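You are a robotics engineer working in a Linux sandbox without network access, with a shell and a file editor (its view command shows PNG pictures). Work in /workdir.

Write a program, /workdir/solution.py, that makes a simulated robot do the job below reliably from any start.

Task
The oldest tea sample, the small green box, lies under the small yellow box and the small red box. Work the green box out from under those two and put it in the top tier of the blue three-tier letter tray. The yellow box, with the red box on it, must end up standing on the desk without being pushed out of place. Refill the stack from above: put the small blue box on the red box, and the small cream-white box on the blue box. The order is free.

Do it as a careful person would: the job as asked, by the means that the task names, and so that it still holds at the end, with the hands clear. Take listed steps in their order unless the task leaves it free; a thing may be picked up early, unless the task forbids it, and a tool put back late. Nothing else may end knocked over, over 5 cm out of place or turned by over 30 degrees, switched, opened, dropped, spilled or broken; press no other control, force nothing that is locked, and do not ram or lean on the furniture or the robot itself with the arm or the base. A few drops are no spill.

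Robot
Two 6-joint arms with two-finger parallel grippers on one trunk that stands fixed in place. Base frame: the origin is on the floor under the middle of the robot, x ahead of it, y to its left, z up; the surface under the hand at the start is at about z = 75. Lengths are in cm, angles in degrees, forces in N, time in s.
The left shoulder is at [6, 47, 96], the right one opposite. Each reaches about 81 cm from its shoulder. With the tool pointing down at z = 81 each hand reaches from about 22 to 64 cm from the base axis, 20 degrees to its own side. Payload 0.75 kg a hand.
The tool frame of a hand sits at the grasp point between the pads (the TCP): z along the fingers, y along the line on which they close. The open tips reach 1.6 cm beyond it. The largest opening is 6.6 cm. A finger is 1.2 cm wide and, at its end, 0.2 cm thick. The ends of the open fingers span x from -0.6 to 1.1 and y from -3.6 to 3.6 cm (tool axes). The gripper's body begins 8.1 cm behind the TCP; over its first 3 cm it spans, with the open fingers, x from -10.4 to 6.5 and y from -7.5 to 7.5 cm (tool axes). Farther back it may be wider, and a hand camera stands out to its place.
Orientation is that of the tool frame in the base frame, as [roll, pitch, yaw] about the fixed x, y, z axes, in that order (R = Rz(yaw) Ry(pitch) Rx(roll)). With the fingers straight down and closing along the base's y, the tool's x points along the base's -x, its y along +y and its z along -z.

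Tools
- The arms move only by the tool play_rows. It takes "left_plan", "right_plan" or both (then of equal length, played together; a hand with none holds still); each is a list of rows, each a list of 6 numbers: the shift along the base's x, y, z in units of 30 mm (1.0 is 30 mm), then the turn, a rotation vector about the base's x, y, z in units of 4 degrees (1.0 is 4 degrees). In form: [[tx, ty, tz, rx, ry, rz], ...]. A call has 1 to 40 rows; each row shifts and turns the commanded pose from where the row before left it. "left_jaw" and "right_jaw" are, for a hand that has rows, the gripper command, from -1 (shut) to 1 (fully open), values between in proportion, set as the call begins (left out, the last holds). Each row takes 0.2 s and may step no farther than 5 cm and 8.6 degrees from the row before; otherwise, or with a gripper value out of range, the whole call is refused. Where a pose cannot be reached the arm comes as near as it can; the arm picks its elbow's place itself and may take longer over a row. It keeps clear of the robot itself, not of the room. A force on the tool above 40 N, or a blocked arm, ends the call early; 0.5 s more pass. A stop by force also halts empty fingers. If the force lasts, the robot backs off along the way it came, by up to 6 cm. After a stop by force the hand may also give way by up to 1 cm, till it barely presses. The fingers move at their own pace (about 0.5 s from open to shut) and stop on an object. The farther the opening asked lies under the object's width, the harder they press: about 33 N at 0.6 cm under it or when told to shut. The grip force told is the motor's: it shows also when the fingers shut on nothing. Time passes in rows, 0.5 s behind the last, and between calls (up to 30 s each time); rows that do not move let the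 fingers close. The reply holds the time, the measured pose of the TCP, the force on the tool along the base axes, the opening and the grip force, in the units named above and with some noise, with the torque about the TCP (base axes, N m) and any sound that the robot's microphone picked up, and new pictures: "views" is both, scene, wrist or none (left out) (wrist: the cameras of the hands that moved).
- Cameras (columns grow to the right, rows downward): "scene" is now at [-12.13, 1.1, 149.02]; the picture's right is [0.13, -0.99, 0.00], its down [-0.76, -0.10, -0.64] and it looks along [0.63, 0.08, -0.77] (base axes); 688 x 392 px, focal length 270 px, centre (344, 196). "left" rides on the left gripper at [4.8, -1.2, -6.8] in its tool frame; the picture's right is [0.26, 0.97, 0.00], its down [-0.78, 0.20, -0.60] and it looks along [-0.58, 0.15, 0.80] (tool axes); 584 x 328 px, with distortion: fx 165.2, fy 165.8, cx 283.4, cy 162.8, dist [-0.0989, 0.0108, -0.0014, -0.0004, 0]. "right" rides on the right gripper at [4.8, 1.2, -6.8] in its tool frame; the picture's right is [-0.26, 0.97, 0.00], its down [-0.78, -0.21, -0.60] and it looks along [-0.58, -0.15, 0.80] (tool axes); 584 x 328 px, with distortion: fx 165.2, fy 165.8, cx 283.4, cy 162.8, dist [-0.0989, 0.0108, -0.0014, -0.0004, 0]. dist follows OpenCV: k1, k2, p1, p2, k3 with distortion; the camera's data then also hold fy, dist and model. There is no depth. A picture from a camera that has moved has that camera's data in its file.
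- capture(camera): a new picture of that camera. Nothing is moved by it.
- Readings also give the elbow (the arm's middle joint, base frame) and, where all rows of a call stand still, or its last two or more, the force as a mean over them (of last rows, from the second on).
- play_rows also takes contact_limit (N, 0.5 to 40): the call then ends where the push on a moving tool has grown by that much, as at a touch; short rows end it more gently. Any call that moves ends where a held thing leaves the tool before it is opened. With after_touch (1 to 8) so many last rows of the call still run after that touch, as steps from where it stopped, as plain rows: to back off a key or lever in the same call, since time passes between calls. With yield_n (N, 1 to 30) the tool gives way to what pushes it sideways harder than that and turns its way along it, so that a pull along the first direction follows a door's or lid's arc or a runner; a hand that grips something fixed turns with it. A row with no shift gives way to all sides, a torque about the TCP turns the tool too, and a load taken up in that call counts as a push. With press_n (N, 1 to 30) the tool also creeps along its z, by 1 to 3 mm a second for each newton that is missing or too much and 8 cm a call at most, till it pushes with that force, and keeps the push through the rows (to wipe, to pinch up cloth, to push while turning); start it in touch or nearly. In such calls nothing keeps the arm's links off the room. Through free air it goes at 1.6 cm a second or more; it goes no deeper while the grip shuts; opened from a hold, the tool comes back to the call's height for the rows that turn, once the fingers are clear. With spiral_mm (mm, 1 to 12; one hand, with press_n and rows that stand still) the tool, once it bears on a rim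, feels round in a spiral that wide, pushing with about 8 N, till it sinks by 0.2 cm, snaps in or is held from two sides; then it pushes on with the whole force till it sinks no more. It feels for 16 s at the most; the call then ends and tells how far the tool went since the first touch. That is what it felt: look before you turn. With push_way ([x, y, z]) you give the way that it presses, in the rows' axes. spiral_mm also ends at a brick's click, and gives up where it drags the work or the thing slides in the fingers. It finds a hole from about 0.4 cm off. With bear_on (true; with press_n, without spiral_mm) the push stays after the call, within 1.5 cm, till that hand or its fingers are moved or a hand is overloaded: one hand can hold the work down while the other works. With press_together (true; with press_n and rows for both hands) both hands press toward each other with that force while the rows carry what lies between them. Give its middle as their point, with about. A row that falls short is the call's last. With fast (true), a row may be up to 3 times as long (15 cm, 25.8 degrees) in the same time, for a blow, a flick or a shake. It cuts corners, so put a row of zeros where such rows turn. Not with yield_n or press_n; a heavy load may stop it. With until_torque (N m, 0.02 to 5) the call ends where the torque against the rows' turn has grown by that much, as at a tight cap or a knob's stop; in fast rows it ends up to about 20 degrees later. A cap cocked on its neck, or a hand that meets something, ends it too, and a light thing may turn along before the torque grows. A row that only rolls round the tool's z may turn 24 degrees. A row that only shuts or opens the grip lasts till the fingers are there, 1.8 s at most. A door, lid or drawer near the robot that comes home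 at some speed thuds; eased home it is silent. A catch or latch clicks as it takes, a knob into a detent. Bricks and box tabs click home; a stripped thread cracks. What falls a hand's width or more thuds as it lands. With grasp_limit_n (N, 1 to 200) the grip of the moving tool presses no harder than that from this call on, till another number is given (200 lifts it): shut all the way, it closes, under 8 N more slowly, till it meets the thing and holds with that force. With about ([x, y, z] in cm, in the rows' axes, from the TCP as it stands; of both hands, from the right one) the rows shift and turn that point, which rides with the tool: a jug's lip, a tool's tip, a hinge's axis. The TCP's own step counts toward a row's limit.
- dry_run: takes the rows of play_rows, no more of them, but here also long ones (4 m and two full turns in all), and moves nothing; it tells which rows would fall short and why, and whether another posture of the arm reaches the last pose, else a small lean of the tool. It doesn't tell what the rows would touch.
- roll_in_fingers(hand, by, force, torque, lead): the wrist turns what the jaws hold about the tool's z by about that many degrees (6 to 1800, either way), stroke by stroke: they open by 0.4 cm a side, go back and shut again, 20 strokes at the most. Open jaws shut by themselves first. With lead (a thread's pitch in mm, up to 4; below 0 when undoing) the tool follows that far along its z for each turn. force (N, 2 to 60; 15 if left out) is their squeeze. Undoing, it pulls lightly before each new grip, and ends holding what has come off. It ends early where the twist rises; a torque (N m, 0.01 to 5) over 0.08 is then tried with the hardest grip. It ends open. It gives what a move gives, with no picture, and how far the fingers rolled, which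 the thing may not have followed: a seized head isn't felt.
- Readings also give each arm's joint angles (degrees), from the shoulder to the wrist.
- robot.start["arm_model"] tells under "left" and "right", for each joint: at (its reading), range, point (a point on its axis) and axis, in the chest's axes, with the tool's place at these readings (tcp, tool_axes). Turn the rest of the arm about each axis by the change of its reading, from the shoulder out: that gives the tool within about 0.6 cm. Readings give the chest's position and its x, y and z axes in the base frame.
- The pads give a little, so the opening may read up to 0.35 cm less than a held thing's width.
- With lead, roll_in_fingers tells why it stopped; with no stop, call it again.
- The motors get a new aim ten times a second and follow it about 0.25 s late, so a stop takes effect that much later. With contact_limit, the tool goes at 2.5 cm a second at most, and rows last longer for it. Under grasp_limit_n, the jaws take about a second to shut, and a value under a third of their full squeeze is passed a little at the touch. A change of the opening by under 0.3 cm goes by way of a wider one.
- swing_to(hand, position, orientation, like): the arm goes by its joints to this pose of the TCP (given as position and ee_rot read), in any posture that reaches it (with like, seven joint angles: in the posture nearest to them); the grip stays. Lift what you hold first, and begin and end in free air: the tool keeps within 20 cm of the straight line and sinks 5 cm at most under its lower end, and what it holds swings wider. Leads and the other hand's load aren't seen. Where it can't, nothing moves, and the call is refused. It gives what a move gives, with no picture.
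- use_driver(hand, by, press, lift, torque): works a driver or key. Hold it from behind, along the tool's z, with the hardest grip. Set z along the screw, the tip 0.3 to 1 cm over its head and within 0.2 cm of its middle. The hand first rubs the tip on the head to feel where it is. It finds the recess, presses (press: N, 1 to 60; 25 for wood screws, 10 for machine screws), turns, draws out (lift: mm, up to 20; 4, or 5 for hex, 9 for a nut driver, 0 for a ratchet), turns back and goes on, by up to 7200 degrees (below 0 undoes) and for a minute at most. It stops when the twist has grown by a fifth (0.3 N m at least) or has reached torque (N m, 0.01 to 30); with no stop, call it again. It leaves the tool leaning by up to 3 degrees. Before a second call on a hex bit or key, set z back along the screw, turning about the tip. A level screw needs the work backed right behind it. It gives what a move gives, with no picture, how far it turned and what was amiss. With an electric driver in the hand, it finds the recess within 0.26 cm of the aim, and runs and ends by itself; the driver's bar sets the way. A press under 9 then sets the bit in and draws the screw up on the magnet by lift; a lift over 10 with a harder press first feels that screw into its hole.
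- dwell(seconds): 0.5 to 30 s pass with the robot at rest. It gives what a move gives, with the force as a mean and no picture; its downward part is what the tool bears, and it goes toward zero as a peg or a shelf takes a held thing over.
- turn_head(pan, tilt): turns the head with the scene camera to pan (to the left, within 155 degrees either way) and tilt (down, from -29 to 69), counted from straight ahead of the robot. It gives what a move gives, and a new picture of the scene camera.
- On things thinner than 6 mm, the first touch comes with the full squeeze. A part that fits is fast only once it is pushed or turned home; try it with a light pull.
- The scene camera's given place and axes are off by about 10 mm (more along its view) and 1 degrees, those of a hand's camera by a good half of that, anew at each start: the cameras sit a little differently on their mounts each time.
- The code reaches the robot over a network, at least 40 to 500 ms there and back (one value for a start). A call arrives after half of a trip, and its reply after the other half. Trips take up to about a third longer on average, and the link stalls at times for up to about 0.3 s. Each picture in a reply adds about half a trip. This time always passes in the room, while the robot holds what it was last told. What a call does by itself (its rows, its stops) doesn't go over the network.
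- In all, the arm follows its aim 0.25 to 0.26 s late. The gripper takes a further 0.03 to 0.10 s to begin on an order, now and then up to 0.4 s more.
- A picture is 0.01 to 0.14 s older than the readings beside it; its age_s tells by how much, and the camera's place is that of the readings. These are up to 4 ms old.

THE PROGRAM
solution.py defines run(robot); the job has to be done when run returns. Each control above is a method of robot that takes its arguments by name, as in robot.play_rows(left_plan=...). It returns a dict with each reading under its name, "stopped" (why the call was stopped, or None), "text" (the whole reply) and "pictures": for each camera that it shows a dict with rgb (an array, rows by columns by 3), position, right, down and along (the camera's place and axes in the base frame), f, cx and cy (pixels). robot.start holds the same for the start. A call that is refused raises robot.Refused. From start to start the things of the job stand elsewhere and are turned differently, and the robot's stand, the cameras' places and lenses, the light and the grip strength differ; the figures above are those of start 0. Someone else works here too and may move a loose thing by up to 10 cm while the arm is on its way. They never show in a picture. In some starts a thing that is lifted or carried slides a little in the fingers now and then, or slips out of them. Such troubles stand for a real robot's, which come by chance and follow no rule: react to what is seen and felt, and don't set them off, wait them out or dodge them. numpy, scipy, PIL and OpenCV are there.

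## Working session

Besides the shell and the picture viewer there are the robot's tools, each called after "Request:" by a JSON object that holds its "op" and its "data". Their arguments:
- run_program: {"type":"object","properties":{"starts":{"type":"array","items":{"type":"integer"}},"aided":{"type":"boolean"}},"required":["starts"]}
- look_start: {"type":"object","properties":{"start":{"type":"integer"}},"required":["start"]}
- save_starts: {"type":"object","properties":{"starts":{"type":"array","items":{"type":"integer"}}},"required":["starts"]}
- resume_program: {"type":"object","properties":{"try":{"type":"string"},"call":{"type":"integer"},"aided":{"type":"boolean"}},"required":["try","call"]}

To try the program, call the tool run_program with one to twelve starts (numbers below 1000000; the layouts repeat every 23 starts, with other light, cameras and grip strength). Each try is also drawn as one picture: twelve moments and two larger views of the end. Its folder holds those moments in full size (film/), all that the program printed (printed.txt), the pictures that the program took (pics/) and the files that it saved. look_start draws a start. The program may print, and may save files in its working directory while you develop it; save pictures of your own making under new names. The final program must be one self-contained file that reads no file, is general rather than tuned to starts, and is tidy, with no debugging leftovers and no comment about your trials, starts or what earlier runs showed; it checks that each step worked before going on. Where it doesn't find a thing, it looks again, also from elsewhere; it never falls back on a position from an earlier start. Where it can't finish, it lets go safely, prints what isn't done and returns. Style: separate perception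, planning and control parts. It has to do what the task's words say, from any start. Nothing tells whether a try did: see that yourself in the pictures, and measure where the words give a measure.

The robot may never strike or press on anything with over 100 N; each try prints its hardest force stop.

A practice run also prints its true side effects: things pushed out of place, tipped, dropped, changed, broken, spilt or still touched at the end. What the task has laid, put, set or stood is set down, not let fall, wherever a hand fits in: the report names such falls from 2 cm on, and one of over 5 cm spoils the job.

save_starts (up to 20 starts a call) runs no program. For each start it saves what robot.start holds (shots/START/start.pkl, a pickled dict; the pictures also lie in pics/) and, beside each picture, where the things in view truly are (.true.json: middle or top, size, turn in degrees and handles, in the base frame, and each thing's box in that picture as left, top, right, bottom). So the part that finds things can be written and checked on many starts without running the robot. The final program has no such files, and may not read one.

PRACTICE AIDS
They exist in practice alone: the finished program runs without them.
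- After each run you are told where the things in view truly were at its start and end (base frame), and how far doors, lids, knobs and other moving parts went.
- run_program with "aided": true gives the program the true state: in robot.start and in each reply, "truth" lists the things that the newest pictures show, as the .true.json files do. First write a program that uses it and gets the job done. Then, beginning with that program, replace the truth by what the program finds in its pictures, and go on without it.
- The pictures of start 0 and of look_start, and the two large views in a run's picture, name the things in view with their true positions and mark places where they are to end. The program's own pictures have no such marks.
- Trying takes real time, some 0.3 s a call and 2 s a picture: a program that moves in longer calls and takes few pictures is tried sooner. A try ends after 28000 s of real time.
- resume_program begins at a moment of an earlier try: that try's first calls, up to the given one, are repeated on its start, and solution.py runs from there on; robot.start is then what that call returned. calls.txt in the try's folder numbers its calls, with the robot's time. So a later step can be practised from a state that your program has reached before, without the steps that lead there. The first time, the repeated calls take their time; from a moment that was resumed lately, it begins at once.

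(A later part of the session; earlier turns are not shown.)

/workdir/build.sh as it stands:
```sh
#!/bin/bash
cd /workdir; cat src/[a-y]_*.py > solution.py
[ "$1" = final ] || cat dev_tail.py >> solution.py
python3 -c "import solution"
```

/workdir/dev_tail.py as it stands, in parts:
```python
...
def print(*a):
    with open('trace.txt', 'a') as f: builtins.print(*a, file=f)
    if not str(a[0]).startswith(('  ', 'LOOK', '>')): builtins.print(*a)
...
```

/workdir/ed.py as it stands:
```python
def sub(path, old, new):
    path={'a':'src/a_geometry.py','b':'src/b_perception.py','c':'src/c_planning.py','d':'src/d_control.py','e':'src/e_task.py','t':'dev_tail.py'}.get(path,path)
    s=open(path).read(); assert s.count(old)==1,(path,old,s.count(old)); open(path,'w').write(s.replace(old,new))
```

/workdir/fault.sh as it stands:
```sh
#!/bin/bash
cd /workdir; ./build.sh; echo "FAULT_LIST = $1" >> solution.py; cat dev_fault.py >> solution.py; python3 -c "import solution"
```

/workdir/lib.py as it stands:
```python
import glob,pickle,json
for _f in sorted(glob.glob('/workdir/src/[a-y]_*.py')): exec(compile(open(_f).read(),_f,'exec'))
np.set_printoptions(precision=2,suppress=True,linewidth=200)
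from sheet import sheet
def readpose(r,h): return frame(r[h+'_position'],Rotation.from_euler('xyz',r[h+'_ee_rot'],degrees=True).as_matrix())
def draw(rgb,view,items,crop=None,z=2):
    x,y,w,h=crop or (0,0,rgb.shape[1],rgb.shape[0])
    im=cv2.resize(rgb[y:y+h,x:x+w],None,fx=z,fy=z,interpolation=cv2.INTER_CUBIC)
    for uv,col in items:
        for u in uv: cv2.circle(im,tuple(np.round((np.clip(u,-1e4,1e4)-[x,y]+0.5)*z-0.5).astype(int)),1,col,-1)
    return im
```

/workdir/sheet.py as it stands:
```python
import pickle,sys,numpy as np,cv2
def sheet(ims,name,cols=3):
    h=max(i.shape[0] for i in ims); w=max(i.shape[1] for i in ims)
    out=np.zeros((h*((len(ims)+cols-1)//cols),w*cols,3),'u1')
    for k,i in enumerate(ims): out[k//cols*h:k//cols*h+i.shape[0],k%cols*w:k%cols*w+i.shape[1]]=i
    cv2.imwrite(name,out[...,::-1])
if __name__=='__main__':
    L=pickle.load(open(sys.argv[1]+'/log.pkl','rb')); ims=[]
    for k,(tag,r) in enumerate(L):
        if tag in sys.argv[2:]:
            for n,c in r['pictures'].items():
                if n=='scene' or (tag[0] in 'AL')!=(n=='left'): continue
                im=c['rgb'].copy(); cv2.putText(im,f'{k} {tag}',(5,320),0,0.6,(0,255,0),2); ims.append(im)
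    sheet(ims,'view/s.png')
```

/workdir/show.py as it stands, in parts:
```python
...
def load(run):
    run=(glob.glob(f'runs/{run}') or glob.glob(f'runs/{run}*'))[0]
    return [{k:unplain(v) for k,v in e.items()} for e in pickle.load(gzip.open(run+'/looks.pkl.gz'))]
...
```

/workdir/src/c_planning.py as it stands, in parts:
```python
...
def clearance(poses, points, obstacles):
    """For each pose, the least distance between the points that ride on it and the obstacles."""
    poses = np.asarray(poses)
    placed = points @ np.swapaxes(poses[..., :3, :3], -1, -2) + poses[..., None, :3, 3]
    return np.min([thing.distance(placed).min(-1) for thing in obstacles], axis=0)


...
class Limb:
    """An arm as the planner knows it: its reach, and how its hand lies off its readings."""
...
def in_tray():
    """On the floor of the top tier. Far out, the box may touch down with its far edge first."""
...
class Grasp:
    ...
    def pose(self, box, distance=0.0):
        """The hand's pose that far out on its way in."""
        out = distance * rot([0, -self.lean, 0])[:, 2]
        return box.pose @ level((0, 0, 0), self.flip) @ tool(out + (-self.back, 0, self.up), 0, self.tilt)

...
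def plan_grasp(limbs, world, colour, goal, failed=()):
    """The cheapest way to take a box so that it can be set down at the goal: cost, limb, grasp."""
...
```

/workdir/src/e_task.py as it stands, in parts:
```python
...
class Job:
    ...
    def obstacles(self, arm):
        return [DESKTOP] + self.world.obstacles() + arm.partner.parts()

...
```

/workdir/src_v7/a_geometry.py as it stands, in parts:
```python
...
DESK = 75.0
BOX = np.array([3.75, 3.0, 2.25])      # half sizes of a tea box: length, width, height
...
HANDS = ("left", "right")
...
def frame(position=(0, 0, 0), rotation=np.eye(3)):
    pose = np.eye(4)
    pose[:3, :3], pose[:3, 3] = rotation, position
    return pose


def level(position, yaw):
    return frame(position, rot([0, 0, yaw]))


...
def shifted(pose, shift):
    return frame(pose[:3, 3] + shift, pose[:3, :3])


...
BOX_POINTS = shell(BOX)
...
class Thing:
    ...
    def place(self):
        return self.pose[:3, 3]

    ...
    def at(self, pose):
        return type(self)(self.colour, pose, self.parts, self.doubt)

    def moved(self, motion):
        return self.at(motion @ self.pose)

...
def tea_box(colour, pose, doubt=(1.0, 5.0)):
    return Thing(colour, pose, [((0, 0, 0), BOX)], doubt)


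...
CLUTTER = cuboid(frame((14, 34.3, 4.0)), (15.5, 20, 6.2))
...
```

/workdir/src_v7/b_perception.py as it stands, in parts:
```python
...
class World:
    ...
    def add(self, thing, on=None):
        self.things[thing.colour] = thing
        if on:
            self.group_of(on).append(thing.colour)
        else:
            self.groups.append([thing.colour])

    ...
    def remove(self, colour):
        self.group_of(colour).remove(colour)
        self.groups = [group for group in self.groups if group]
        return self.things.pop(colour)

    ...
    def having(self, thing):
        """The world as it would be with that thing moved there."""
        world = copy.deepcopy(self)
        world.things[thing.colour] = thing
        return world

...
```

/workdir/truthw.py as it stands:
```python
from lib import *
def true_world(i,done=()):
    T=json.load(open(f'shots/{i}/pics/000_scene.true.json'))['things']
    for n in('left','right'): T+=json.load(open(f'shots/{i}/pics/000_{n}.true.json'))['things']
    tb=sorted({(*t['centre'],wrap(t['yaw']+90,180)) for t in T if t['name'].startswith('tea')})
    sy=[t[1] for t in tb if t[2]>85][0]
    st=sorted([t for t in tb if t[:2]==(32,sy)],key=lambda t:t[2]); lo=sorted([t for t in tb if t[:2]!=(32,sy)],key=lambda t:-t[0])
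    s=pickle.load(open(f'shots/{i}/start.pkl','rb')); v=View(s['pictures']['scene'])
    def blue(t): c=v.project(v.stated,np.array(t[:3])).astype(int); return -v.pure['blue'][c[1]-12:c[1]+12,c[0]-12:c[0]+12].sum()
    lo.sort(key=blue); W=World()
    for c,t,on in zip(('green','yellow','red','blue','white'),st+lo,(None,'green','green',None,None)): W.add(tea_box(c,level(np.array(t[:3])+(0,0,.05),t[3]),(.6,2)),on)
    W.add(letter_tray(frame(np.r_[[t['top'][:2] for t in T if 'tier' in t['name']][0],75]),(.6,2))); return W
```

View /workdir/view/s.png

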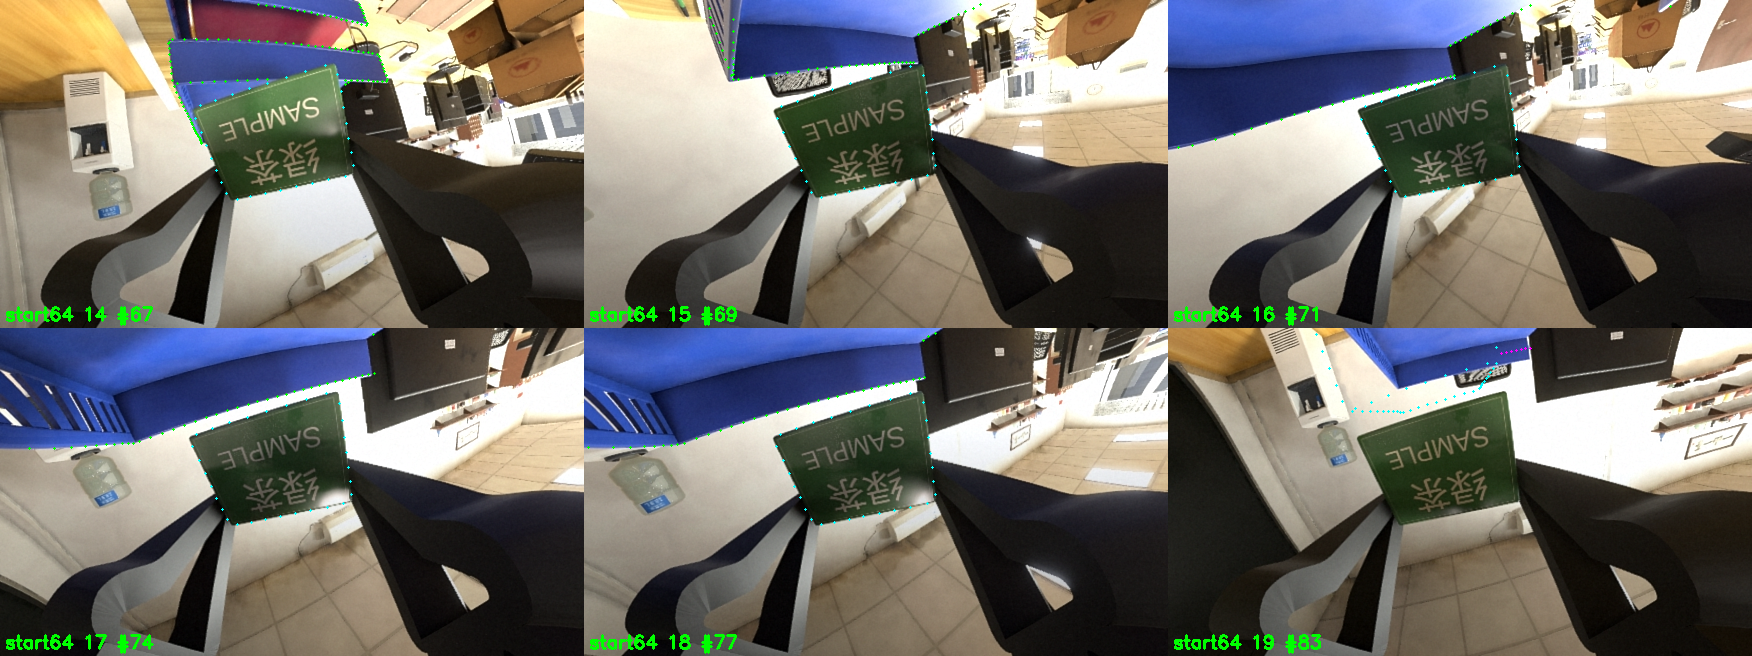

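```bash
cd /workdir && ./build.sh && cat > t_gmap.py <<'EOF'
from lib import *
from truthw import true_world
from multiprocessing import Pool
import sys
limbs=[Limb(s) for s in HANDS]; TRAY=in_tray()
def world(i):
    W=true_world(i); home=W['green'].pose.copy(); g=W.remove('green'); W.fixed.append(CLUTTER.moved(frame(home[:3,3])))
    for c in ('yellow','red'): W.things[c]=W[c].moved(frame((0,0,-4.5)))
    for k,b in (('blue','red'),('white','blue')): W.remove(k); W.add(tea_box(k,shifted(W[b].pose,(0,0,4.5))),'red')
    W.add(g); return W
WS={i:world(i) for i in (0,2)}
def one(a):
    i,x,y,yaw=a; W=WS[i]; W=W.having(W['green'].at(level((x,W['tray'].place[1]+y,77.25),yaw)))
    if clearance([W['green'].pose],BOX_POINTS,W.obstacles('green'))[0]<2: return '   --   '
    c,l,g=plan_grasp(limbs,W,'green',TRAY)
    return '%s%3.1f/%2d '%(l.side[0],c,g.tilt) if l else '   xx   '
if __name__=='__main__':
    xs=(27,31,35,39,43); ys=(-14,-11,-8,-5)
    with Pool(2) as p:
        for i in (0,2):
            for yaw in (-60,-40,-20,0,20,40):
                R=p.map(one,[(i,x,y,yaw) for y in ys for x in xs]); print('layout',i,'yaw',yaw)
                for k,y in enumerate(ys): print('%4d '%y,''.join(R[k*5:k*5+5]))
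EOF
time python3 t_gmap.py
```

```text
Still running in the background as job /tmp/bash_jobs.1000/55b40cfcca9d (pid 9400).
```

```bash
cat /tmp/bash_jobs.1000/55b40cfcca9d/stdout /tmp/bash_jobs.1000/55b40cfcca9d/stderr; cd /workdir; grep -n "" runs/023_start64/trace.txt | sed -n '387,620p' | grep -E '> (take|put|transfer|TROUBLE)' | cut -c1-150; grep -n "^LOOK" runs/023_start64/trace.txt | tail -22 | cut -c1-200
```

```text
layout 0 yaw -60
 -14  r6.0/50 l5.5/40 r6.0/50 r6.0/50 r7.7/50 
 -11  r6.0/50 r6.0/50 r6.0/50 r6.0/50    xx   
  -8  r6.0/50 r6.0/50 r6.0/50 r7.9/50    xx   
  -5     --      --      --      xx      xx   
layout 0 yaw -40
 -14  r6.0/50 l2.7/50 l4.0/40 l6.3/40    xx   
 -11  r6.0/50 r6.0/50 r6.0/50    xx      xx   
  -8  r6.0/50 r6.0/50 r6.0/50    xx      xx   
  -5     --      --      --      xx      xx   
layout 0 yaw -20
 -14  r6.0/50 l2.2/50 l1.7/50 l1.7/50 l3.1/50 
 -11  r6.0/50 l2.2/50 l7.1/50 l7.8/40    xx   
  -8  r6.0/50    xx      xx      xx      xx   
  -5     xx      --      --      --      xx   
layout 0 yaw 0
 -14  r6.3/50    xx   r6.0/50 r6.0/50 r6.0/50 
 -11  r6.4/50 l2.3/50 l2.0/50 l2.6/50 r6.0/50 
  -8     xx   l2.3/50 l8.5/50 l8.6/50 l8.9/50 
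  -5     xx      xx      xx      xx      xx   
layout 0 yaw 20
 -14     xx      xx   r6.2/50 r6.2/50 r6.3/50 
 -11     xx      xx   r6.1/50 r6.0/50 r6.1/50 
  -8     xx   l4.9/40 r6.0/50 r6.0/50 r6.0/50 
  -5     --      --      --      xx      xx   
layout 0 yaw 40
 -14     xx      xx      xx      xx      xx   
 -11     xx      xx      xx      xx      xx   
  -8     xx      xx      xx      xx      xx   
  -5     --      --      --      xx      xx   
layout 2 yaw -60
 -14  r2.6/50 r2.6/50 r2.5/50 r2.5/50 r5.1/50 
 -11  r2.6/50 r2.5/50 r2.5/50 r2.5/50    xx   
  -8  r2.5/50 r2.5/50 r2.5/50 r3.6/50    xx   
  -5     --      --      --   r3.6/50    xx   
layout 2 yaw -40
 -14  r2.6/50 r2.5/50 r2.5/50 r5.7/40 r5.2/40 
 -11  r2.5/50 r2.5/50 r2.5/50 r7.0/40    xx   
  -8  r2.5/50 r2.5/50 r2.5/50    xx      xx   
  -5     --      --      --      xx      xx   
layout 2 yaw -20
 -14  r2.6/50 r2.6/50 r2.5/50 r2.5/50 r2.5/50 
 -11  r2.6/50 r3.0/50 r7.9/50    xx      xx   
  -8  r2.5/50 r4.4/40    xx      xx      xx   
  -5     xx      --      --      --      xx   
layout 2 yaw 0
 -14  r2.8/50 r3.1/50 r2.6/50 r2.6/50 r2.5/50 
 -11  r2.7/50 r3.0/50 r2.5/50 r2.5/50 r2.5/50 
  -8     xx   r3.0/50    xx      xx      xx   
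  -5     xx      xx      xx      xx      xx   
layout 2 yaw 20
 -14  r3.5/50 r4.1/50 r3.5/50 r4.7/40 r5.0/40 
 -11     xx   r3.4/50 r2.8/50 r2.9/50 r3.2/50 
  -8     xx   r3.1/50 r2.6/50 r2.6/50 r2.7/50 
  -5     --      --      --      xx      xx   
layout 2 yaw 40
 -14     xx      xx      xx      xx      xx   
 -11     xx      xx      xx      xx      xx   
  -8     xx   r7.0/40    xx      xx      xx   
  -5     --      --      --   r6.4/40 r6.9/40 

real	10m0.089s
user	18m9.468s
sys	0m0.153s
387:> put right 
398:> transfer green 
400:> take right green Grasp(flip=0, tilt=40, back=np.float64(0.5142300877492314), up=1.4, lean=20.0)
413:> put right 
425:> transfer green 
427:> take right green Grasp(flip=0, tilt=40, back=np.float64(0.5142300877492314), up=1.4, lean=20.0)
441:> put right 
453:> transfer green 
455:> take right green Grasp(flip=0, tilt=40, back=np.float64(0.5142300877492314), up=1.4, lean=20.0)
466:> put right 
478:> transfer green 
480:> take right green Grasp(flip=0, tilt=40, back=np.float64(0.5142300877492314), up=1.4, lean=20.0)
495:> put right 
506:> transfer green 
508:> take right green Grasp(flip=0, tilt=40, back=np.float64(0.5142300877492314), up=1.4, lean=20.0)
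520:> put right 
531:> transfer green 
534:> take left green Grasp(flip=0, tilt=50, back=np.float64(1.4128355544951825), up=0.7, lean=25.0)
549:> put left 
457:LOOK 71 #362 [-0.06 -0.17  0.17  0.31  0.24  0.  ] tray[s1.00 n102 65.8 2.9 1] yellow[s0.83 n43 32.8 5.6 0] green[s1.00 n46 36.8 -7.1 19] cpu 0.6
459:LOOK 72 #364 [-0.03 -0.01 -0.09 -0.14  0.07 -0.15] tray[s0.99 n99 65.8 2.9 1] yellow[s0.84 n28 32.8 5.6 1] green[s1.00 n50 36.9 -7.1 19] cpu 0.5
461:LOOK 73 #366 [ 0.01  0.   -0.02 -0.24  0.17  0.17] tray[s1.00 n62 65.8 3.0 1] yellow[s0.96 n22 32.7 5.5 -1] green[s1.00 n50 36.9 -7.1 19] cpu 0.5
470:LOOK 74 #373 [ 0.06  0.15 -0.07 -0.04 -0.36 -0.18] tray[s1.00 n40 65.8 3.0 -0] yellow[s1.00 n21 32.7 5.4 -0] cpu 0.4
482:LOOK 75 #383 [-0.08 -0.19  0.15  0.52  0.14  0.05] tray[s1.00 n103 65.8 2.9 1] yellow[s0.84 n43 32.8 5.5 0] green[s1.00 n47 36.9 -7.0 19] cpu 0.5
484:LOOK 76 #385 [-0.01 -0.01 -0.04 -0.25  0.11  0.03] tray[s0.99 n99 65.8 2.9 1] yellow[s0.83 n26 32.8 5.5 -0] green[s1.00 n49 36.9 -7.0 19] cpu 0.4
488:LOOK 77 #389 [ 0.01  0.02 -0.03 -0.23  0.09  0.08] tray[s1.00 n62 65.8 3.0 1] yellow[s0.96 n22 32.7 5.5 -1] green[s1.00 n50 37.0 -7.0 19] cpu 0.5
490:LOOK 78 #391 [ 0.01 -0.02  0.02  0.06  0.    0.  ] tray[s1.00 n62 65.8 3.0 1] yellow[s1.00 n22 32.7 5.5 -1] green[s1.00 n50 36.9 -7.0 19] cpu 0.5
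499:LOOK 79 #398 [ 0.04  0.18 -0.11  0.05 -0.43 -0.24] tray[s1.00 n40 65.7 2.9 -0] yellow[s1.00 n21 32.7 5.4 -0] cpu 0.3
510:LOOK 80 #407 [-0.07 -0.1   0.18  0.27  0.23 -0.01] tray[s1.00 n104 65.8 2.8 1] yellow[s0.84 n45 32.8 5.6 0] green[s1.00 n48 36.9 -7.2 20] cpu 0.5
512:LOOK 81 #409 [-0.01  0.01 -0.09 -0.19  0.04 -0.02] tray[s1.00 n99 65.8 2.9 1] yellow[s0.83 n27 32.7 5.6 0] green[s1.00 n49 36.9 -7.2 20] cpu 0.5
515:LOOK 82 #412 [-0.01 -0.02 -0.03 -0.09  0.13  0.05] tray[s1.00 n60 65.8 2.9 1] yellow[s0.96 n23 32.7 5.6 -0] green[s1.00 n50 36.9 -7.2 20] cpu 0.5
524:LOOK 83 #419 [ 0.14  0.1  -0.09 -0.11  0.17  0.03] tray[s1.00 n43 65.7 2.8 -0] yellow[s1.00 n15 32.7 5.6 0] cpu 0.4
536:LOOK 84 #429 [ 0.65  0.08 -0.11  0.46 -0.05  0.95] tray[s0.99 n116 65.7 2.7 1] yellow[s0.80 n42 32.6 5.5 -0] green[s1.00 n38 36.7 -7.1 -1] cpu 0.8
538:LOOK 85 #431 [-0.04 -0.02 -0.03 -0.08  0.15 -0.08] tray[s0.97 n110 65.7 2.7 1] yellow[s0.86 n37 32.6 5.5 0] green[s0.98 n45 36.7 -7.0 -0] cpu 0.5
542:LOOK 86 #435 [ 0.06  0.03 -0.03 -0.16 -0.1   0.05] tray[s1.00 n75 65.7 2.7 0] yellow[s0.96 n25 32.6 5.5 -0] green[s1.00 n47 36.7 -7.0 -0] cpu 0.5
552:LOOK 87 #443 [ 0.14  0.43  0.73 -0.35 -2.77  1.23] tray[s0.91 n117 65.6 2.4 1] cpu 0.2
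555:LOOK 88 #445 [ 0.    0.01 -0.19 -0.45 -0.26  0.01] tray[s0.99 n80 65.6 2.3 1] cpu 0.4
558:LOOK 89 #447 [-0.05 -0.   -0.03  0.03  0.11 -0.25] tray[s0.96 n51 65.6 2.3 1] cpu 0.2
570:LOOK 90 #458 [-0.04 -0.1   0.05  0.18 -0.38  0.6 ] tray[s0.93 n93 65.7 2.5 0] green[s1.00 n46 64.4 9.1 -49] cpu 0.3
575:LOOK 91 #460 [ 0.24 -0.15  0.84  0.02  0.47 -0.09] tray[s0.93 n149 65.6 2.3 0] yellow[s0.97 n62 32.4 5.5 1] green[s0.87 n32 64.8 9.3 -51] cpu 0.8
577:LOOK 92 #462 [-0.06  0.04  0.4   0.42 -1.33  0.35] tray[s0.93 n68 65.7 2.3 0] yellow[s0.98 n105 32.5 5.4 0] cpu 0.6
```

```bash
cd /workdir && python3 - <<'EOF'
import pickle,numpy as np
np.set_printoptions(precision=2,suppress=True,linewidth=200)
C=pickle.load(open('runs/023_start64/calls.pkl','rb'))
for n in range(66,82):
    name,kw,r=C[n]
    rows=np.array(kw.get('right_plan',[[0]*6])); print(n,'t%.1f'%r['time_s'],len(rows),rows.sum(0)*[3,3,3,4,4,4],r['right_position'],r['right_joint angles'],r.get('right_mean force'))
EOF
```

```text
66 t147.8 20 [ 23.09 -22.78  21.02  -1.43  -1.25   8.33] [45.19, -6.99, 110.97] [51.4, 10.6, 0.0, 80.9, -24.7, 42.7, 28.4] [-1.45, -0.15, -8.41]
67 t148.9 2 [0. 0. 0. 0. 0. 0.] [45.19, -6.99, 111.06] [51.4, 10.6, 0.0, 80.8, -24.7, 42.7, 28.4] [-1.08, 0.69, -7.74]
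68 t156.0 14 [ 20.17  -1.52  -3.58  11.56 -14.61  19.84] [65.42, -8.92, 109.05] [26.5, 37.1, 0.0, 54.5, 51.7, 28.7, -59.7] [-21.76, -8.82, -3.75]
69 t157.1 2 [0. 0. 0. 0. 0. 0.] [65.44, -8.92, 109.08] [26.5, 37.1, 0.0, 54.4, 51.7, 28.7, -59.7] [-21.61, -7.98, -3.35]
70 t163.1 7 [-2.55  8.8  -1.96  3.08 -2.41  4.15] [62.79, -0.25, 106.85] [34.4, 44.0, 0.0, 48.6, 56.2, 23.2, -63.1] [-21.25, -12.22, -0.12]
71 t164.2 2 [0. 0. 0. 0. 0. 0.] [62.8, -0.24, 106.88] [34.4, 44.0, 0.0, 48.5, 56.2, 23.2, -63.1] [-19.83, -11.57, -0.01]
72 t169.9 12 [  2.1   -2.     0.99   0.95  -1.61 -31.23] [65.05, -2.38, 107.83] [42.2, 45.0, 0.0, 46.4, -57.9, 22.8, 54.9] [-15.68, -18.37, 0.33]
73 t171.5 4 [-0.22  0.03 -0.25  0.99  1.11  0.07] [64.9, -2.29, 107.4] [42.2, 44.9, 0.0, 46.8, -57.5, 22.8, 56.2] [3.67, 3.57, 2.26]
74 t172.6 2 [0. 0. 0. 0. 0. 0.] [64.9, -2.28, 107.36] [42.2, 44.9, 0.0, 46.9, -57.4, 22.8, 56.2] [0.56, 0.91, 0.91]
75 t176.8 5 [-0.74  1.92 -1.22 -1.7  -0.34  6.11] [64.02, -0.56, 106.49] [42.3, 44.9, 0.0, 48.3, -50.7, 17.6, 47.1] [-7.67, -8.83, 2.4]
76 t178.4 4 [ 0.07  0.14  1.65  1.29 -1.3   0.01] [64.07, -0.36, 107.67] [42.4, 45.1, 0.0, 46.7, -50.8, 17.6, 47.2] [-13.63, -18.04, 1.13]
77 t179.5 2 [0. 0. 0. 0. 0. 0.] [64.07, -0.34, 107.71] [42.4, 45.1, 0.0, 46.6, -50.8, 17.6, 47.2] [-12.2, -17.64, 1.37]
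78 t182.8 6 [ 0.25 -0.02 -0.45 -0.66  1.74 -0.07] [64.13, -0.1, 107.52] [42.4, 46.0, 0.0, 44.3, -44.0, 19.2, 40.8] [-17.8, -20.47, -1.32]
79 t184.8 6 [ 0.14 -0.3  -1.16 -1.05  1.06 -0.24] [64.24, -0.29, 107.01] [42.2, 46.1, 0.0, 44.6, -42.6, 19.5, 39.5] [1.75, 3.49, 3.43]
80 t186.5 5 [-0.5  -0.35  3.39  2.11 -3.6  -0.08] [64.37, -0.36, 107.16] [42.2, 46.1, 0.0, 45.3, -48.0, 18.3, 44.2] [18.42, 21.74, -2.6]
81 t188.0 4 [-0.21  0.1  -0.69 -0.16  0.23  0.11] [64.24, -0.55, 106.37] [42.3, 45.5, 0.0, 47.7, -53.2, 17.6, 49.5] [17.07, 18.9, -4.76]
```

```bash
cd /workdir && cat > e1.py <<'EOF'
from ed import sub
sub('c','(np.maximum(30 - bend, 0) / 15) ** 2','(np.maximum(30 - bend, 0) / 9) ** 2')
sub('c','''    middle = np.array([37.0, world["tray"].place[1] - 10, DESK + BOX[2]])
    ways = itertools.product(range(-10, 11, 2), range(-4, 21, 2), (-20, 0, 20, 160, 180, 200))
    poses = np.array([level(middle + (x, y, 0), yaw) for x, y, yaw in ways])
''','''    middle = np.array([35.0, world["tray"].place[1] - 12.5, DESK + BOX[2]])
    ways = np.array(list(itertools.product(range(-8, 13, 2), range(-2, 23, 2), (-20, 0, 25), (0, 180))))
    poses = np.array([level(middle + (x, y, 0), flip + turn - 10) for x, y, turn, flip in ways])
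''')
sub('c','''             + np.linalg.norm(poses[:, :3, 3] - middle, axis=1) / 20)
''','''             + np.linalg.norm(ways[:, :3] / (12, 12, 40), axis=1))
''')
sub('b','for drop in (0, 0.5, 1, 1.5, 2)]','for drop in (0, 0.5, 1, 1.5, 2, -1)]')
sub('d','for depth in (0.4, 0.9, 1.4):','for depth in (0.4, 0.9, 1.4, 1.9):')
sub('e','''            slide = arm.pose[2, :3] * (target[2, 3] - arm.pose[2, 3])
            arm.load = [box.moved(frame(slide)) for box in arm.load]
''','''            short = arm.pose[2, 3] - target[2, 3]
            if short < 2:
                arm.load = [box.moved(frame(-np.clip(short, -1, 1.5) * arm.pose[2, :3])) for box in arm.load]
''')
sub('e','''            if arm is None or detour[0] < cost - 3:
                (cost, arm, grasp), goal = detour, aside
''','''            if arm is None or detour[0] < cost - 3:
                (cost, arm, grasp), goal = detour, aside
                self.detoured.add(colour)
''')
sub('e','''        if cost > 5:
            aside''','''        if arm is None or (cost > 5 and colour not in self.detoured):
            aside''')
sub('e','''        self.set_downs = 0      # how''','''        self.detoured = set()   # boxes that were set aside to be taken better
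        self.set_downs = 0      # how''')
sub('e','''can't set the {colour} box down there")
''','''can't set the {colour} box down there")
            goal.costs[index] -= 0.5    # a plan once made is kept to, if it can be
''')
EOF
python3 e1.py; rm e1.py; ./fault.sh "[('swinggreen','pull',12,0)]"; grep -n "Till a picture" -B6 -A8 src/e_task.py
```

```text
217-        arm.load, self.checked = [], False
218-
219-    def lower(self, arm, rest):
220-        """Lowers the held box till it is borne at that pose, and lets go of it."""
221-        above, target = arm.pose, arm.holding_at(rest)
222-        if not (arm.feel_to(shifted(target, UP), within=0.2) and arm.touch_down(target)):
223:            # Till a picture tells better, the box counts as having slid by as much as the hand fell short.
224-            short = arm.pose[2, 3] - target[2, 3]
225-            if short < 2:
226-                arm.load = [box.moved(frame(-np.clip(short, -1, 1.5) * arm.pose[2, :3])) for box in arm.load]
227-            arm.move(above, pace=1.0, tries=2)
228-            raise Trouble(f"the {arm.held.colour} box did not touch down where it should")
229-        pitch = np.degrees(np.arcsin(-rest[2, 0]))
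230-        self.release(arm, rest @ inverse(tipped(pitch)), (0.5 + abs(pitch) / 40, 3.0 + abs(pitch) / 5))
231-        arm.set_jaw(OPEN)
```

```bash
cd /workdir && sed -i 's/            if short < 2:$/            if short < 3:/' src/e_task.py && ./fault.sh "[('swinggreen','pull',12,0)]" && echo ok
```

```text
ok
```

Request:
{"op": "run_program", "data": {"starts": [64,76,43,60]}}

```text
start 64: the program ran to its end; ended at 309 s after 140 calls; force stops 0; side effects: none; picture: runs/024_start64/film.png
truly, at the start (base frame, cm): tea sample box middle [32.0, 5.8, 77.2], turned -90.0 degrees; out-tray stack upper tier top [65.0, 2.5, 97.0], turned -90.0 degrees; tea sample box middle [43.9, -5.2, 77.2], turned 90.0 degrees; tea sample box middle [32.0, 5.8, 86.2], turned -90.0 degrees; tea sample box middle [23.9, -13.6, 77.2], turned -21.0 degrees; tea sample box middle [32.0, 5.8, 81.7], turned -90.0 degrees; tied bundle of flat boxes middle [42.5, 36.0, 82.5], turned -86.0 degrees; flat gift box middle [43.4, 34.6, 77.8], turned -94.0 degrees; flat gift box middle [42.4, 35.3, 76.2], turned -90.0 degrees; flat gift box middle [43.4, 36.1, 77.0], turned -87.0 degrees; flat gift box middle [42.5, 35.6, 75.4], turned -90.0 degrees
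truly, at the end (base frame, cm): tea sample box middle [61.1, -4.5, 99.2], turned -60.0 degrees; out-tray stack upper tier top [65.0, 2.5, 97.0], turned -90.0 degrees; tea sample box middle [31.9, 5.7, 86.2], turned 90.0 degrees; tea sample box middle [32.1, 5.7, 81.7], turned -90.0 degrees; tea sample box middle [31.8, 5.6, 90.7], turned 90.0 degrees; tied bundle of flat boxes middle [42.5, 36.0, 82.5], turned -86.0 degrees; flat gift box middle [43.4, 34.6, 77.8], turned -94.0 degrees; flat gift box middle [43.4, 36.1, 77.0], turned -87.0 degrees; flat gift box middle [42.4, 35.3, 76.2], turned -90.0 degrees; flat gift box middle [42.5, 35.6, 75.4], turned -90.0 degrees; tea sample box middle [32.0, 5.6, 77.2], turned -90.0 degrees
FAULT swing
pair [ 0.1 -0.1] [ 0.11 -0.12]

start 76: the program ran to its end; ended at 330 s after 158 calls; force stops 0; side effects: none; picture: runs/024_start76/film.png
truly, at the start (base frame, cm): tea sample box middle [32.0, 5.8, 77.2], turned -90.0 degrees; out-tray stack upper tier top [65.0, 2.5, 97.0], turned -90.0 degrees; tea sample box middle [44.0, 0.0, 77.2], turned 0.0 degrees; tea sample box middle [32.0, 5.8, 86.2], turned -90.0 degrees; tea sample box middle [23.3, -7.6, 77.2], turned 137.0 degrees; tea sample box middle [32.0, 5.8, 81.7], turned -90.0 degrees; tied bundle of flat boxes middle [42.5, 36.0, 82.5], turned -86.0 degrees; flat gift box middle [43.4, 34.5, 77.8], turned -94.0 degrees; flat gift box middle [42.4, 35.3, 76.2], turned -90.0 degrees
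truly, at the end (base frame, cm): tea sample box middle [60.5, -4.4, 99.2], turned -70.0 degrees; out-tray stack upper tier top [65.0, 2.5, 97.0], turned -90.0 degrees; tea sample box middle [32.3, 5.7, 86.2], turned -90.0 degrees; tea sample box middle [32.1, 5.7, 81.7], turned -89.0 degrees; tea sample box middle [32.2, 5.5, 90.7], turned -89.0 degrees; tied bundle of flat boxes middle [42.5, 36.0, 82.5], turned -86.0 degrees; flat gift box middle [43.4, 34.5, 77.8], turned -94.0 degrees; flat gift box middle [43.4, 36.1, 77.0], turned -87.0 degrees; flat gift box middle [42.4, 35.3, 76.2], turned -90.0 degrees; flat gift box middle [42.5, 35.6, 75.4], turned -90.0 degrees; tea sample box middle [32.1, 5.7, 77.2], turned -89.0 degrees
FAULT swing
pair [ 0.24 -0.03] [ 0.23 -0.05]

start 43: the program ran to its end; ended at 386 s after 165 calls; force stops 0; side effects: none; picture: runs/024_start43/film.png
truly, at the start (base frame, cm): tea sample box middle [32.0, 5.8, 77.2], turned -90.0 degrees; out-tray stack upper tier top [65.0, 2.5, 97.0], turned -90.0 degrees; tea sample box middle [46.8, 3.0, 77.2], turned 124.0 degrees; tea sample box middle [32.0, 5.8, 86.2], turned -90.0 degrees; tea sample box middle [22.4, -3.1, 77.2], turned 7.0 degrees; tea sample box middle [32.0, 5.8, 81.7], turned -90.0 degrees; tied bundle of flat boxes middle [42.5, 36.0, 82.5], turned -86.0 degrees; flat gift box middle [43.4, 34.6, 77.8], turned -94.0 degrees; flat gift box middle [42.4, 35.3, 76.2], turned -90.0 degrees; flat gift box middle [43.4, 36.1, 77.0], turned -87.0 degrees; flat gift box middle [42.5, 35.6, 75.4], turned -90.0 degrees; red ledger middle [65.0, 3.0, 87.4], turned -90.0 degrees; out-tray stack middle [65.0, 2.5, 88.3], turned -90.0 degrees
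truly, at the end (base frame, cm): tea sample box middle [61.3, -4.5, 99.2], turned -61.0 degrees; out-tray stack upper tier top [65.0, 2.5, 97.0], turned -90.0 degrees; tea sample box middle [31.8, 5.7, 86.2], turned 89.0 degrees; tea sample box middle [31.9, 5.7, 81.7], turned -91.0 degrees; tea sample box middle [32.4, 5.5, 90.7], turned 90.0 degrees; tied bundle of flat boxes middle [42.5, 36.0, 82.5], turned -86.0 degrees; flat gift box middle [43.4, 34.6, 77.8], turned -94.0 degrees; flat gift box middle [43.4, 36.1, 77.0], turned -87.0 degrees; flat gift box middle [42.4, 35.3, 76.2], turned -90.0 degrees; flat gift box middle [42.5, 35.6, 75.4], turned -90.0 degrees; tea sample box middle [31.9, 5.7, 77.2], turned -91.0 degrees
FAULT swing
pair [-0.06 -0.16] [-0.05 -0.19]

start 60: the program ran to its end; ended at 420 s after 191 calls; force stops 0; side effects: none; picture: runs/024_start60/film.png
truly, at the start (base frame, cm): tea sample box middle [32.0, 5.8, 77.2], turned -90.0 degrees; out-tray stack upper tier top [65.0, 2.5, 97.0], turned -90.0 degrees; tea sample box middle [41.2, -13.4, 77.2], turned -99.0 degrees; tea sample box middle [32.0, 5.8, 86.2], turned -90.0 degrees; tea sample box middle [23.2, -13.4, 77.2], turned 121.0 degrees; tea sample box middle [32.0, 5.8, 81.7], turned -90.0 degrees; tied bundle of flat boxes middle [42.5, 36.0, 82.5], turned -86.0 degrees; red ledger middle [65.0, 3.0, 87.4], turned -90.0 degrees
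truly, at the end (base frame, cm): tea sample box middle [68.1, -6.0, 99.2], turned -88.0 degrees; out-tray stack upper tier top [64.9, 2.3, 97.0], turned -90.0 degrees; tea sample box middle [32.1, 6.5, 86.2], turned -93.0 degrees; tea sample box middle [31.9, 5.6, 81.7], turned -90.0 degrees; tea sample box middle [32.1, 6.5, 90.7], turned -94.0 degrees; tied bundle of flat boxes middle [42.5, 36.0, 82.5], turned -86.0 degrees; flat gift box middle [43.4, 34.5, 77.8], turned -94.0 degrees; flat gift box middle [43.4, 36.1, 77.0], turned -87.0 degrees; flat gift box middle [42.4, 35.3, 76.2], turned -90.0 degrees; flat gift box middle [42.5, 35.6, 75.4], turned -90.0 degrees; tea sample box middle [32.0, 5.5, 77.2], turned -91.0 degrees
the yellow box slid in the fingers
FAULT swing
pair [-0.08 -0.22] [-0.08 -0.25]
the green box is not seen where it was set down
```

```bash
cd /workdir && grep "held green" runs/024_*/trace.txt | awk -F'[][]' '{split($2,a," "); if (a[5]>5||a[5]<-5) print}'; grep -n "" runs/024_start60/trace.txt | awk '/> deliver/{f=1} f{print; if(++n>48) exit}' | cut -c1-190
```

```text
runs/024_start60/trace.txt:   held green [ 2.8  -0.02  0.79  0.29 43.25  0.76]
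118:> deliver right
119:> put right 
120:  #94 t188 l n11 to (32.00 31.00 107.00 az-0.0 t0.0) miss [ 0.38 -0.36  0.51] [-1.3 -0.6 -0.5] F[ 1. -1. -7.] w6.60  
121:  #95 t194 r n16 to (44.84 -7.61 110.43 az30.7 t49.5) miss [-0.03  0.58  0.14] [0.3 1.2 0.1] F[ 0.  2. -7.] w5.82  
122:   held green [ 2.8  -0.02  0.79  0.29 43.25  0.76]
123:LOOK 19 #96 [ 0.09  0.15  1.01  2.75 -1.45  0.39] tray[s0.97 n69 65.2 2.1 1] cpu 0.2
124:  #97 t204 r n15 to (58.38 -6.06 110.97 az1.5 t87.1) miss [ 0.21  0.2  -0.38] [-0.7 -0.2  0.5] F[-14. -18.  -1.] w5.82  
125:   held green [ 0.01 -0.04  0.04 -0.19 -0.59  0.01]
126:LOOK 20 #98 [-0.11  0.06 -1.05 -0.86  2.61 -0.83] tray[s1.00 n32 65.3 2.0 2] cpu 0.2
127:  #99 t208 r n3 to (63.65 -5.98 108.02 az2.6 t87.7) miss [-0.01 -0.18 -0.06] [ 0.   0.1 -0. ] F[-19. -18.  -0.] w5.82  
128:   held green [ 0.   -0.   -0.   -0.02 -0.02  0.05]
129:LOOK 21 #100 [ 0.08  0.06 -0.15  0.17 -0.54 -0.52] tray[s1.00 n30 65.2 2.0 3] cpu 0.2
130:> lower right 
131:  #101 t212 r n3 to (63.97 -6.08 106.85 az2.2 t89.4) miss [0.01 0.11 0.39] [ 0.2 -0.6 -0.2] F[-10.  -9.   1.] w5.82  
132:  #102 t214 r n4 to (64.21 -6.05 105.87 az2.5 t86.4) miss [-0.01 -0.03  0.01] [-0.  -0.  -0.1] F[0. 2. 2.] w5.82  
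133:  #103 t216 r n3 to (64.45 -6.03 104.90 az2.7 t83.3) miss [-0.09  0.04 -0.27] [-0.1  0.3 -0.1] F[-20. -19.  -0.] w5.82  
134:  #104 t217 r n3 to (64.69 -6.00 103.92 az3.0 t80.2) miss [-0.07  0.07  0.31] [ 0.6 -0.3 -0.1] F[-20. -20.  -1.] w5.82  
135:  #105 t218 r n1 to (64.69 -6.00 103.92 az3.0 t80.2) miss [ 0.02 -0.04 -0.27] [-0.2  0.2  0.3] F[4. 5. 4.] w5.82  
136:  #106 t220 r n3 to (64.69 -6.00 102.52 az3.0 t80.2) miss [ 0.11 -0.1   0.33] [-0.2  0.1  0. ] F[-5. -6.  5.] w5.82  
137:  #108 jaw r 6.6 -> w6.60 moved [-0.07  0.09 -0.11  0.07  0.14  0.19] F[-6. -5.  3.] 0.0
138:  #109 t226 r n7 to (63.61 -6.05 108.02 az2.8 t87.7) miss [ 0.41  0.02 -0.11] [-0.   0.3  0.3] F[21. 21. -3.] w6.60  
139:  #110 t227 r n1 to (63.61 -6.05 108.02 az2.8 t87.7) miss [ 0.06  0.02 -0.35] [-0.1 -0.2 -0.3] F[22. 22. -3.] w6.60  
140:> inspect right green
141:  #111 t230 r n6 to (57.67 -6.29 107.67 az2.5 t87.5) miss [-0.1   0.11  0.17] [-0.5  0.2  0.2] F[4. 2. 6.] w6.60  
142:LOOK 22 #112 [ 0.04 -0.08 -0.07 -0.01  0.45 -0.7 ] tray[s0.98 n42 65.1 2.1 3] cpu 0.5
143:  #113 t234 r n4 to (57.41 -0.29 107.67 az2.5 t87.5) miss [-0.06 -0.12 -0.05] [ 0.1 -0.   0. ] F[3. 3. 6.] w6.60  
144:LOOK 23 #114 [ 0.16  0.04 -0.03 -0.01 -0.29  0.07] tray[s0.89 n40 65.0 2.0 3] cpu 0.5
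145:  #115 t238 r n7 to (66.66 -5.90 107.67 az2.5 t87.5) miss [-0.04  0.2   0.17] [ 0.6 -0.1  0.1] F[3. 3. 5.] w6.60  
146:LOOK 24 #116 [ 0.1   0.15  0.16  0.17 -0.38  0.71] tray[s1.00 n23 64.9 1.9 2] cpu 0.5
147:> TROUBLE inspect the green box is not seen where it was set down
148:the green box is not seen where it was set down
149:> search 
150:  #117 t247 r n26 to (30.00 -33.00 107.00 az-0.0 t0.0) miss [-0.06 -0.19  1.61] [-0.5 -1.2 -0.8] F[11.  8.  6.] w6.60  
151:LOOK 25 #118 [ 0.96 -0.32 -2.09  0.89  0.91  0.41] tray[s0.95 n176 65.2 2.1 1] blue[s1.00 n29 41.4 -14.0 -9] white[s0.94 n29 23.3 -14.1 31] yellow[s0.98 n42 31.8 5.0 -1] green[s0.90 n17 
152:  #119 t254 r n11 to (34.00 -9.00 101.00 az-0.0 t-5.0) miss [ 0.04 -0.24 -0.61] [-1.   0.4 -0.4] F[-12. -17.  -8.] w6.60  
153:LOOK 26 #120 [-0.25 -0.04  0.84  2.33 -0.95  0.69] tray[s0.86 n65 65.2 1.7 0] blue[s1.00 n29 41.2 -14.0 -9] white[s1.00 n27 23.2 -14.0 31] yellow[s0.80 n54 31.8 5.0 -0] cpu 1.1
154:  #121 t260 r n13 to (36.00 -16.00 99.00 az50.0 t15.0) miss [-0.3   0.03  0.01] [-0.1  1.2  0.3] F[11. 13.  2.] w6.60  
155:LOOK 27 #122 [-0.21 -0.22  0.04  1.87 -1.98 -1.65] tray[s0.88 n143 65.1 1.6 0] blue[s0.98 n31 40.9 -14.1 -9] yellow[s0.84 n48 31.7 5.3 -0] cpu 0.9
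156:  #123 t266 r n14 to (25.00 3.00 99.00 az-0.0 t45.0) miss [ 0.12  0.06 -0.38] [-1.3 -0.7  0.2] F[ -2. -22.  -3.] w6.60  
157:LOOK 28 #124 [-0.2   1.02 -0.66 -1.66  3.97 -1.5 ] tray[s0.98 n120 64.9 1.6 -1] blue[s0.96 n48 40.5 -13.5 -10] white[s0.64 n12 23.9 -15.6 30] yellow[s1.00 n35 31.5 5.8 -3] cpu 0.9
158:  #125 t272 r n12 to (50.00 -7.00 108.00 az25.0 t45.0) miss [-0.16 -0.03 -0.23] [ 0.2  1.1 -0.3] F[-14. -14.  -6.] w6.60  
159:LOOK 29 #126 [ 0.03 -0.33  0.79  2.01 -1.89 -0.49] tray[s0.98 n104 65.0 2.1 -1] green[s0.79 n21 68.3 -6.3 1] cpu 0.6
160:> transfer blue 
161:  #127 t278 r n11 to (36.69 -12.83 87.27 az-10.3 t40.0) miss [ 0.11 -0.42  0.91] [-0.7 -1.1  0.3] F[2. 1. 4.] w6.60  
162:> take right blue Grasp(flip=0, tilt=40, back=np.float64(0.5142300877492314), up=0.7, lean=20.0)
163:  #128 t280 r n1 to (36.69 -12.83 87.27 az-10.3 t40.0) miss [-0.05 -0.15 -0.13] [-0.7 -0.2 -0.4] F[ -6. -13.   3.] w6.60  
164:LOOK 30 #129 [-0.36 -0.17 -0.6   0.04  3.22 -0.47] tray[s1.00 n79 64.9 2.0 -1] blue[s1.00 n50 40.8 -13.3 -10] cpu 0.4
165:  #130 t282 r n1 to (37.00 -12.64 87.27 az-9.9 t40.0) miss [ 0.    0.08 -0.09] [0.5 0.4 0.1] F[ 6. 13. -6.] w6.60  
166:  #131 t284 r n2 to (38.08 -12.83 84.27 az-9.9 t40.0) miss [-0.22  0.18  0.18] [ 0.1 -0.2 -0.1] F[-5. -8.  5.] w6.60  
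```

```bash
cd /workdir && ./build.sh && cat t_all.py && time python3 t_all.py '019_*' | tail -20
```

```text
# replay all looks of runs singly; compare with what was seen then
from show import *
import copy,time
from multiprocessing import Pool
def one(run):
    out=[]
    for k,e in enumerate(load(run)):
        v=viewof(e); W=copy.deepcopy(e['before']); W.fixed=[PLATE]; t=time.process_time()
        seen,mo,d=W.observe(v,e['camera'],e['blockers'],e['sought']); notes=[]
        for g in W.groups:
            c=g[0]; was=c in e['seen']; now=[x for x in g if x in seen]
            m=seen[now[0]] if now else None
            if m and m.missing: notes.append(f'MISSING {m.missing}')
            if was and not m: notes.append('-'+c)
            elif m and not was: notes.append('+%s %.2f/%d d%.1f'%(c,m.support,m.seen,np.linalg.norm(W[c].place-e['before'][c].place)))
            elif m:
                dd=difference(e['after'][c].pose,W[c].pose)
                if np.linalg.norm(dd[:3])>0.4 or abs(wrap(dd[5],W[c].period))>3: notes.append('~%s %.2f/%d d%.1f %.0f'%(c,m.support,m.seen,np.linalg.norm(dd[:3]),dd[5]))
                elif m.support<0.7: notes.append('weak %s %.2f/%d'%(c,m.support,m.seen))
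        if notes: out.append(f'{k}: '+', '.join(notes)+' (%.1fs)'%(time.process_time()-t))
    return run+'  '+' | '.join(out)
if __name__=='__main__':
    runs=[os.path.basename(r) for a in sys.argv[1:] for r in sorted(glob.glob('runs/'+a))] if (os:=__import__('os')) else 0
    with Pool(2) as p:
        for r in p.imap(one,runs): print(r)
019_start52  5: weak white 0.62/18 (1.0s) | 12: weak yellow 0.59/29 (1.0s) | 20: weak white 0.67/9 (0.7s)
019_start53  11: weak yellow 0.64/27 (1.0s) | 29: MISSING (np.str_('red'),), weak yellow 0.58/18 (1.0s)
019_start54  1: -white (1.0s) | 11: weak yellow 0.57/28 (1.0s) | 30: weak yellow 0.60/32 (1.1s)
019_start56  8: weak tray 0.67/23 (0.8s) | 18: ~tray 0.82/45 d0.4 -0 (1.4s)
019_start57  19: weak tray 0.55/41 (0.5s) | 20: weak tray 0.57/31 (0.5s)
019_start58  0: weak white 0.63/26 (6.7s) | 20: weak yellow 0.70/17 (0.6s)
019_start59  11: weak yellow 0.61/33 (0.7s)
019_start60  21: weak tray 0.69/24 (0.7s) | 24: +white 1.00/9 d0.2 (0.5s)
019_start61  36: +green 0.78/9 d0.4 (1.0s)
019_start62  
019_start63  12: weak yellow 0.62/31 (0.9s)
019_start66  1: weak tray 0.62/55 (1.2s) | 15: weak yellow 0.67/25 (1.0s) | 36: weak tray 0.66/54 (1.1s)
real	3m14.548s
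user	6m8.802s
sys	0m3.532s
```

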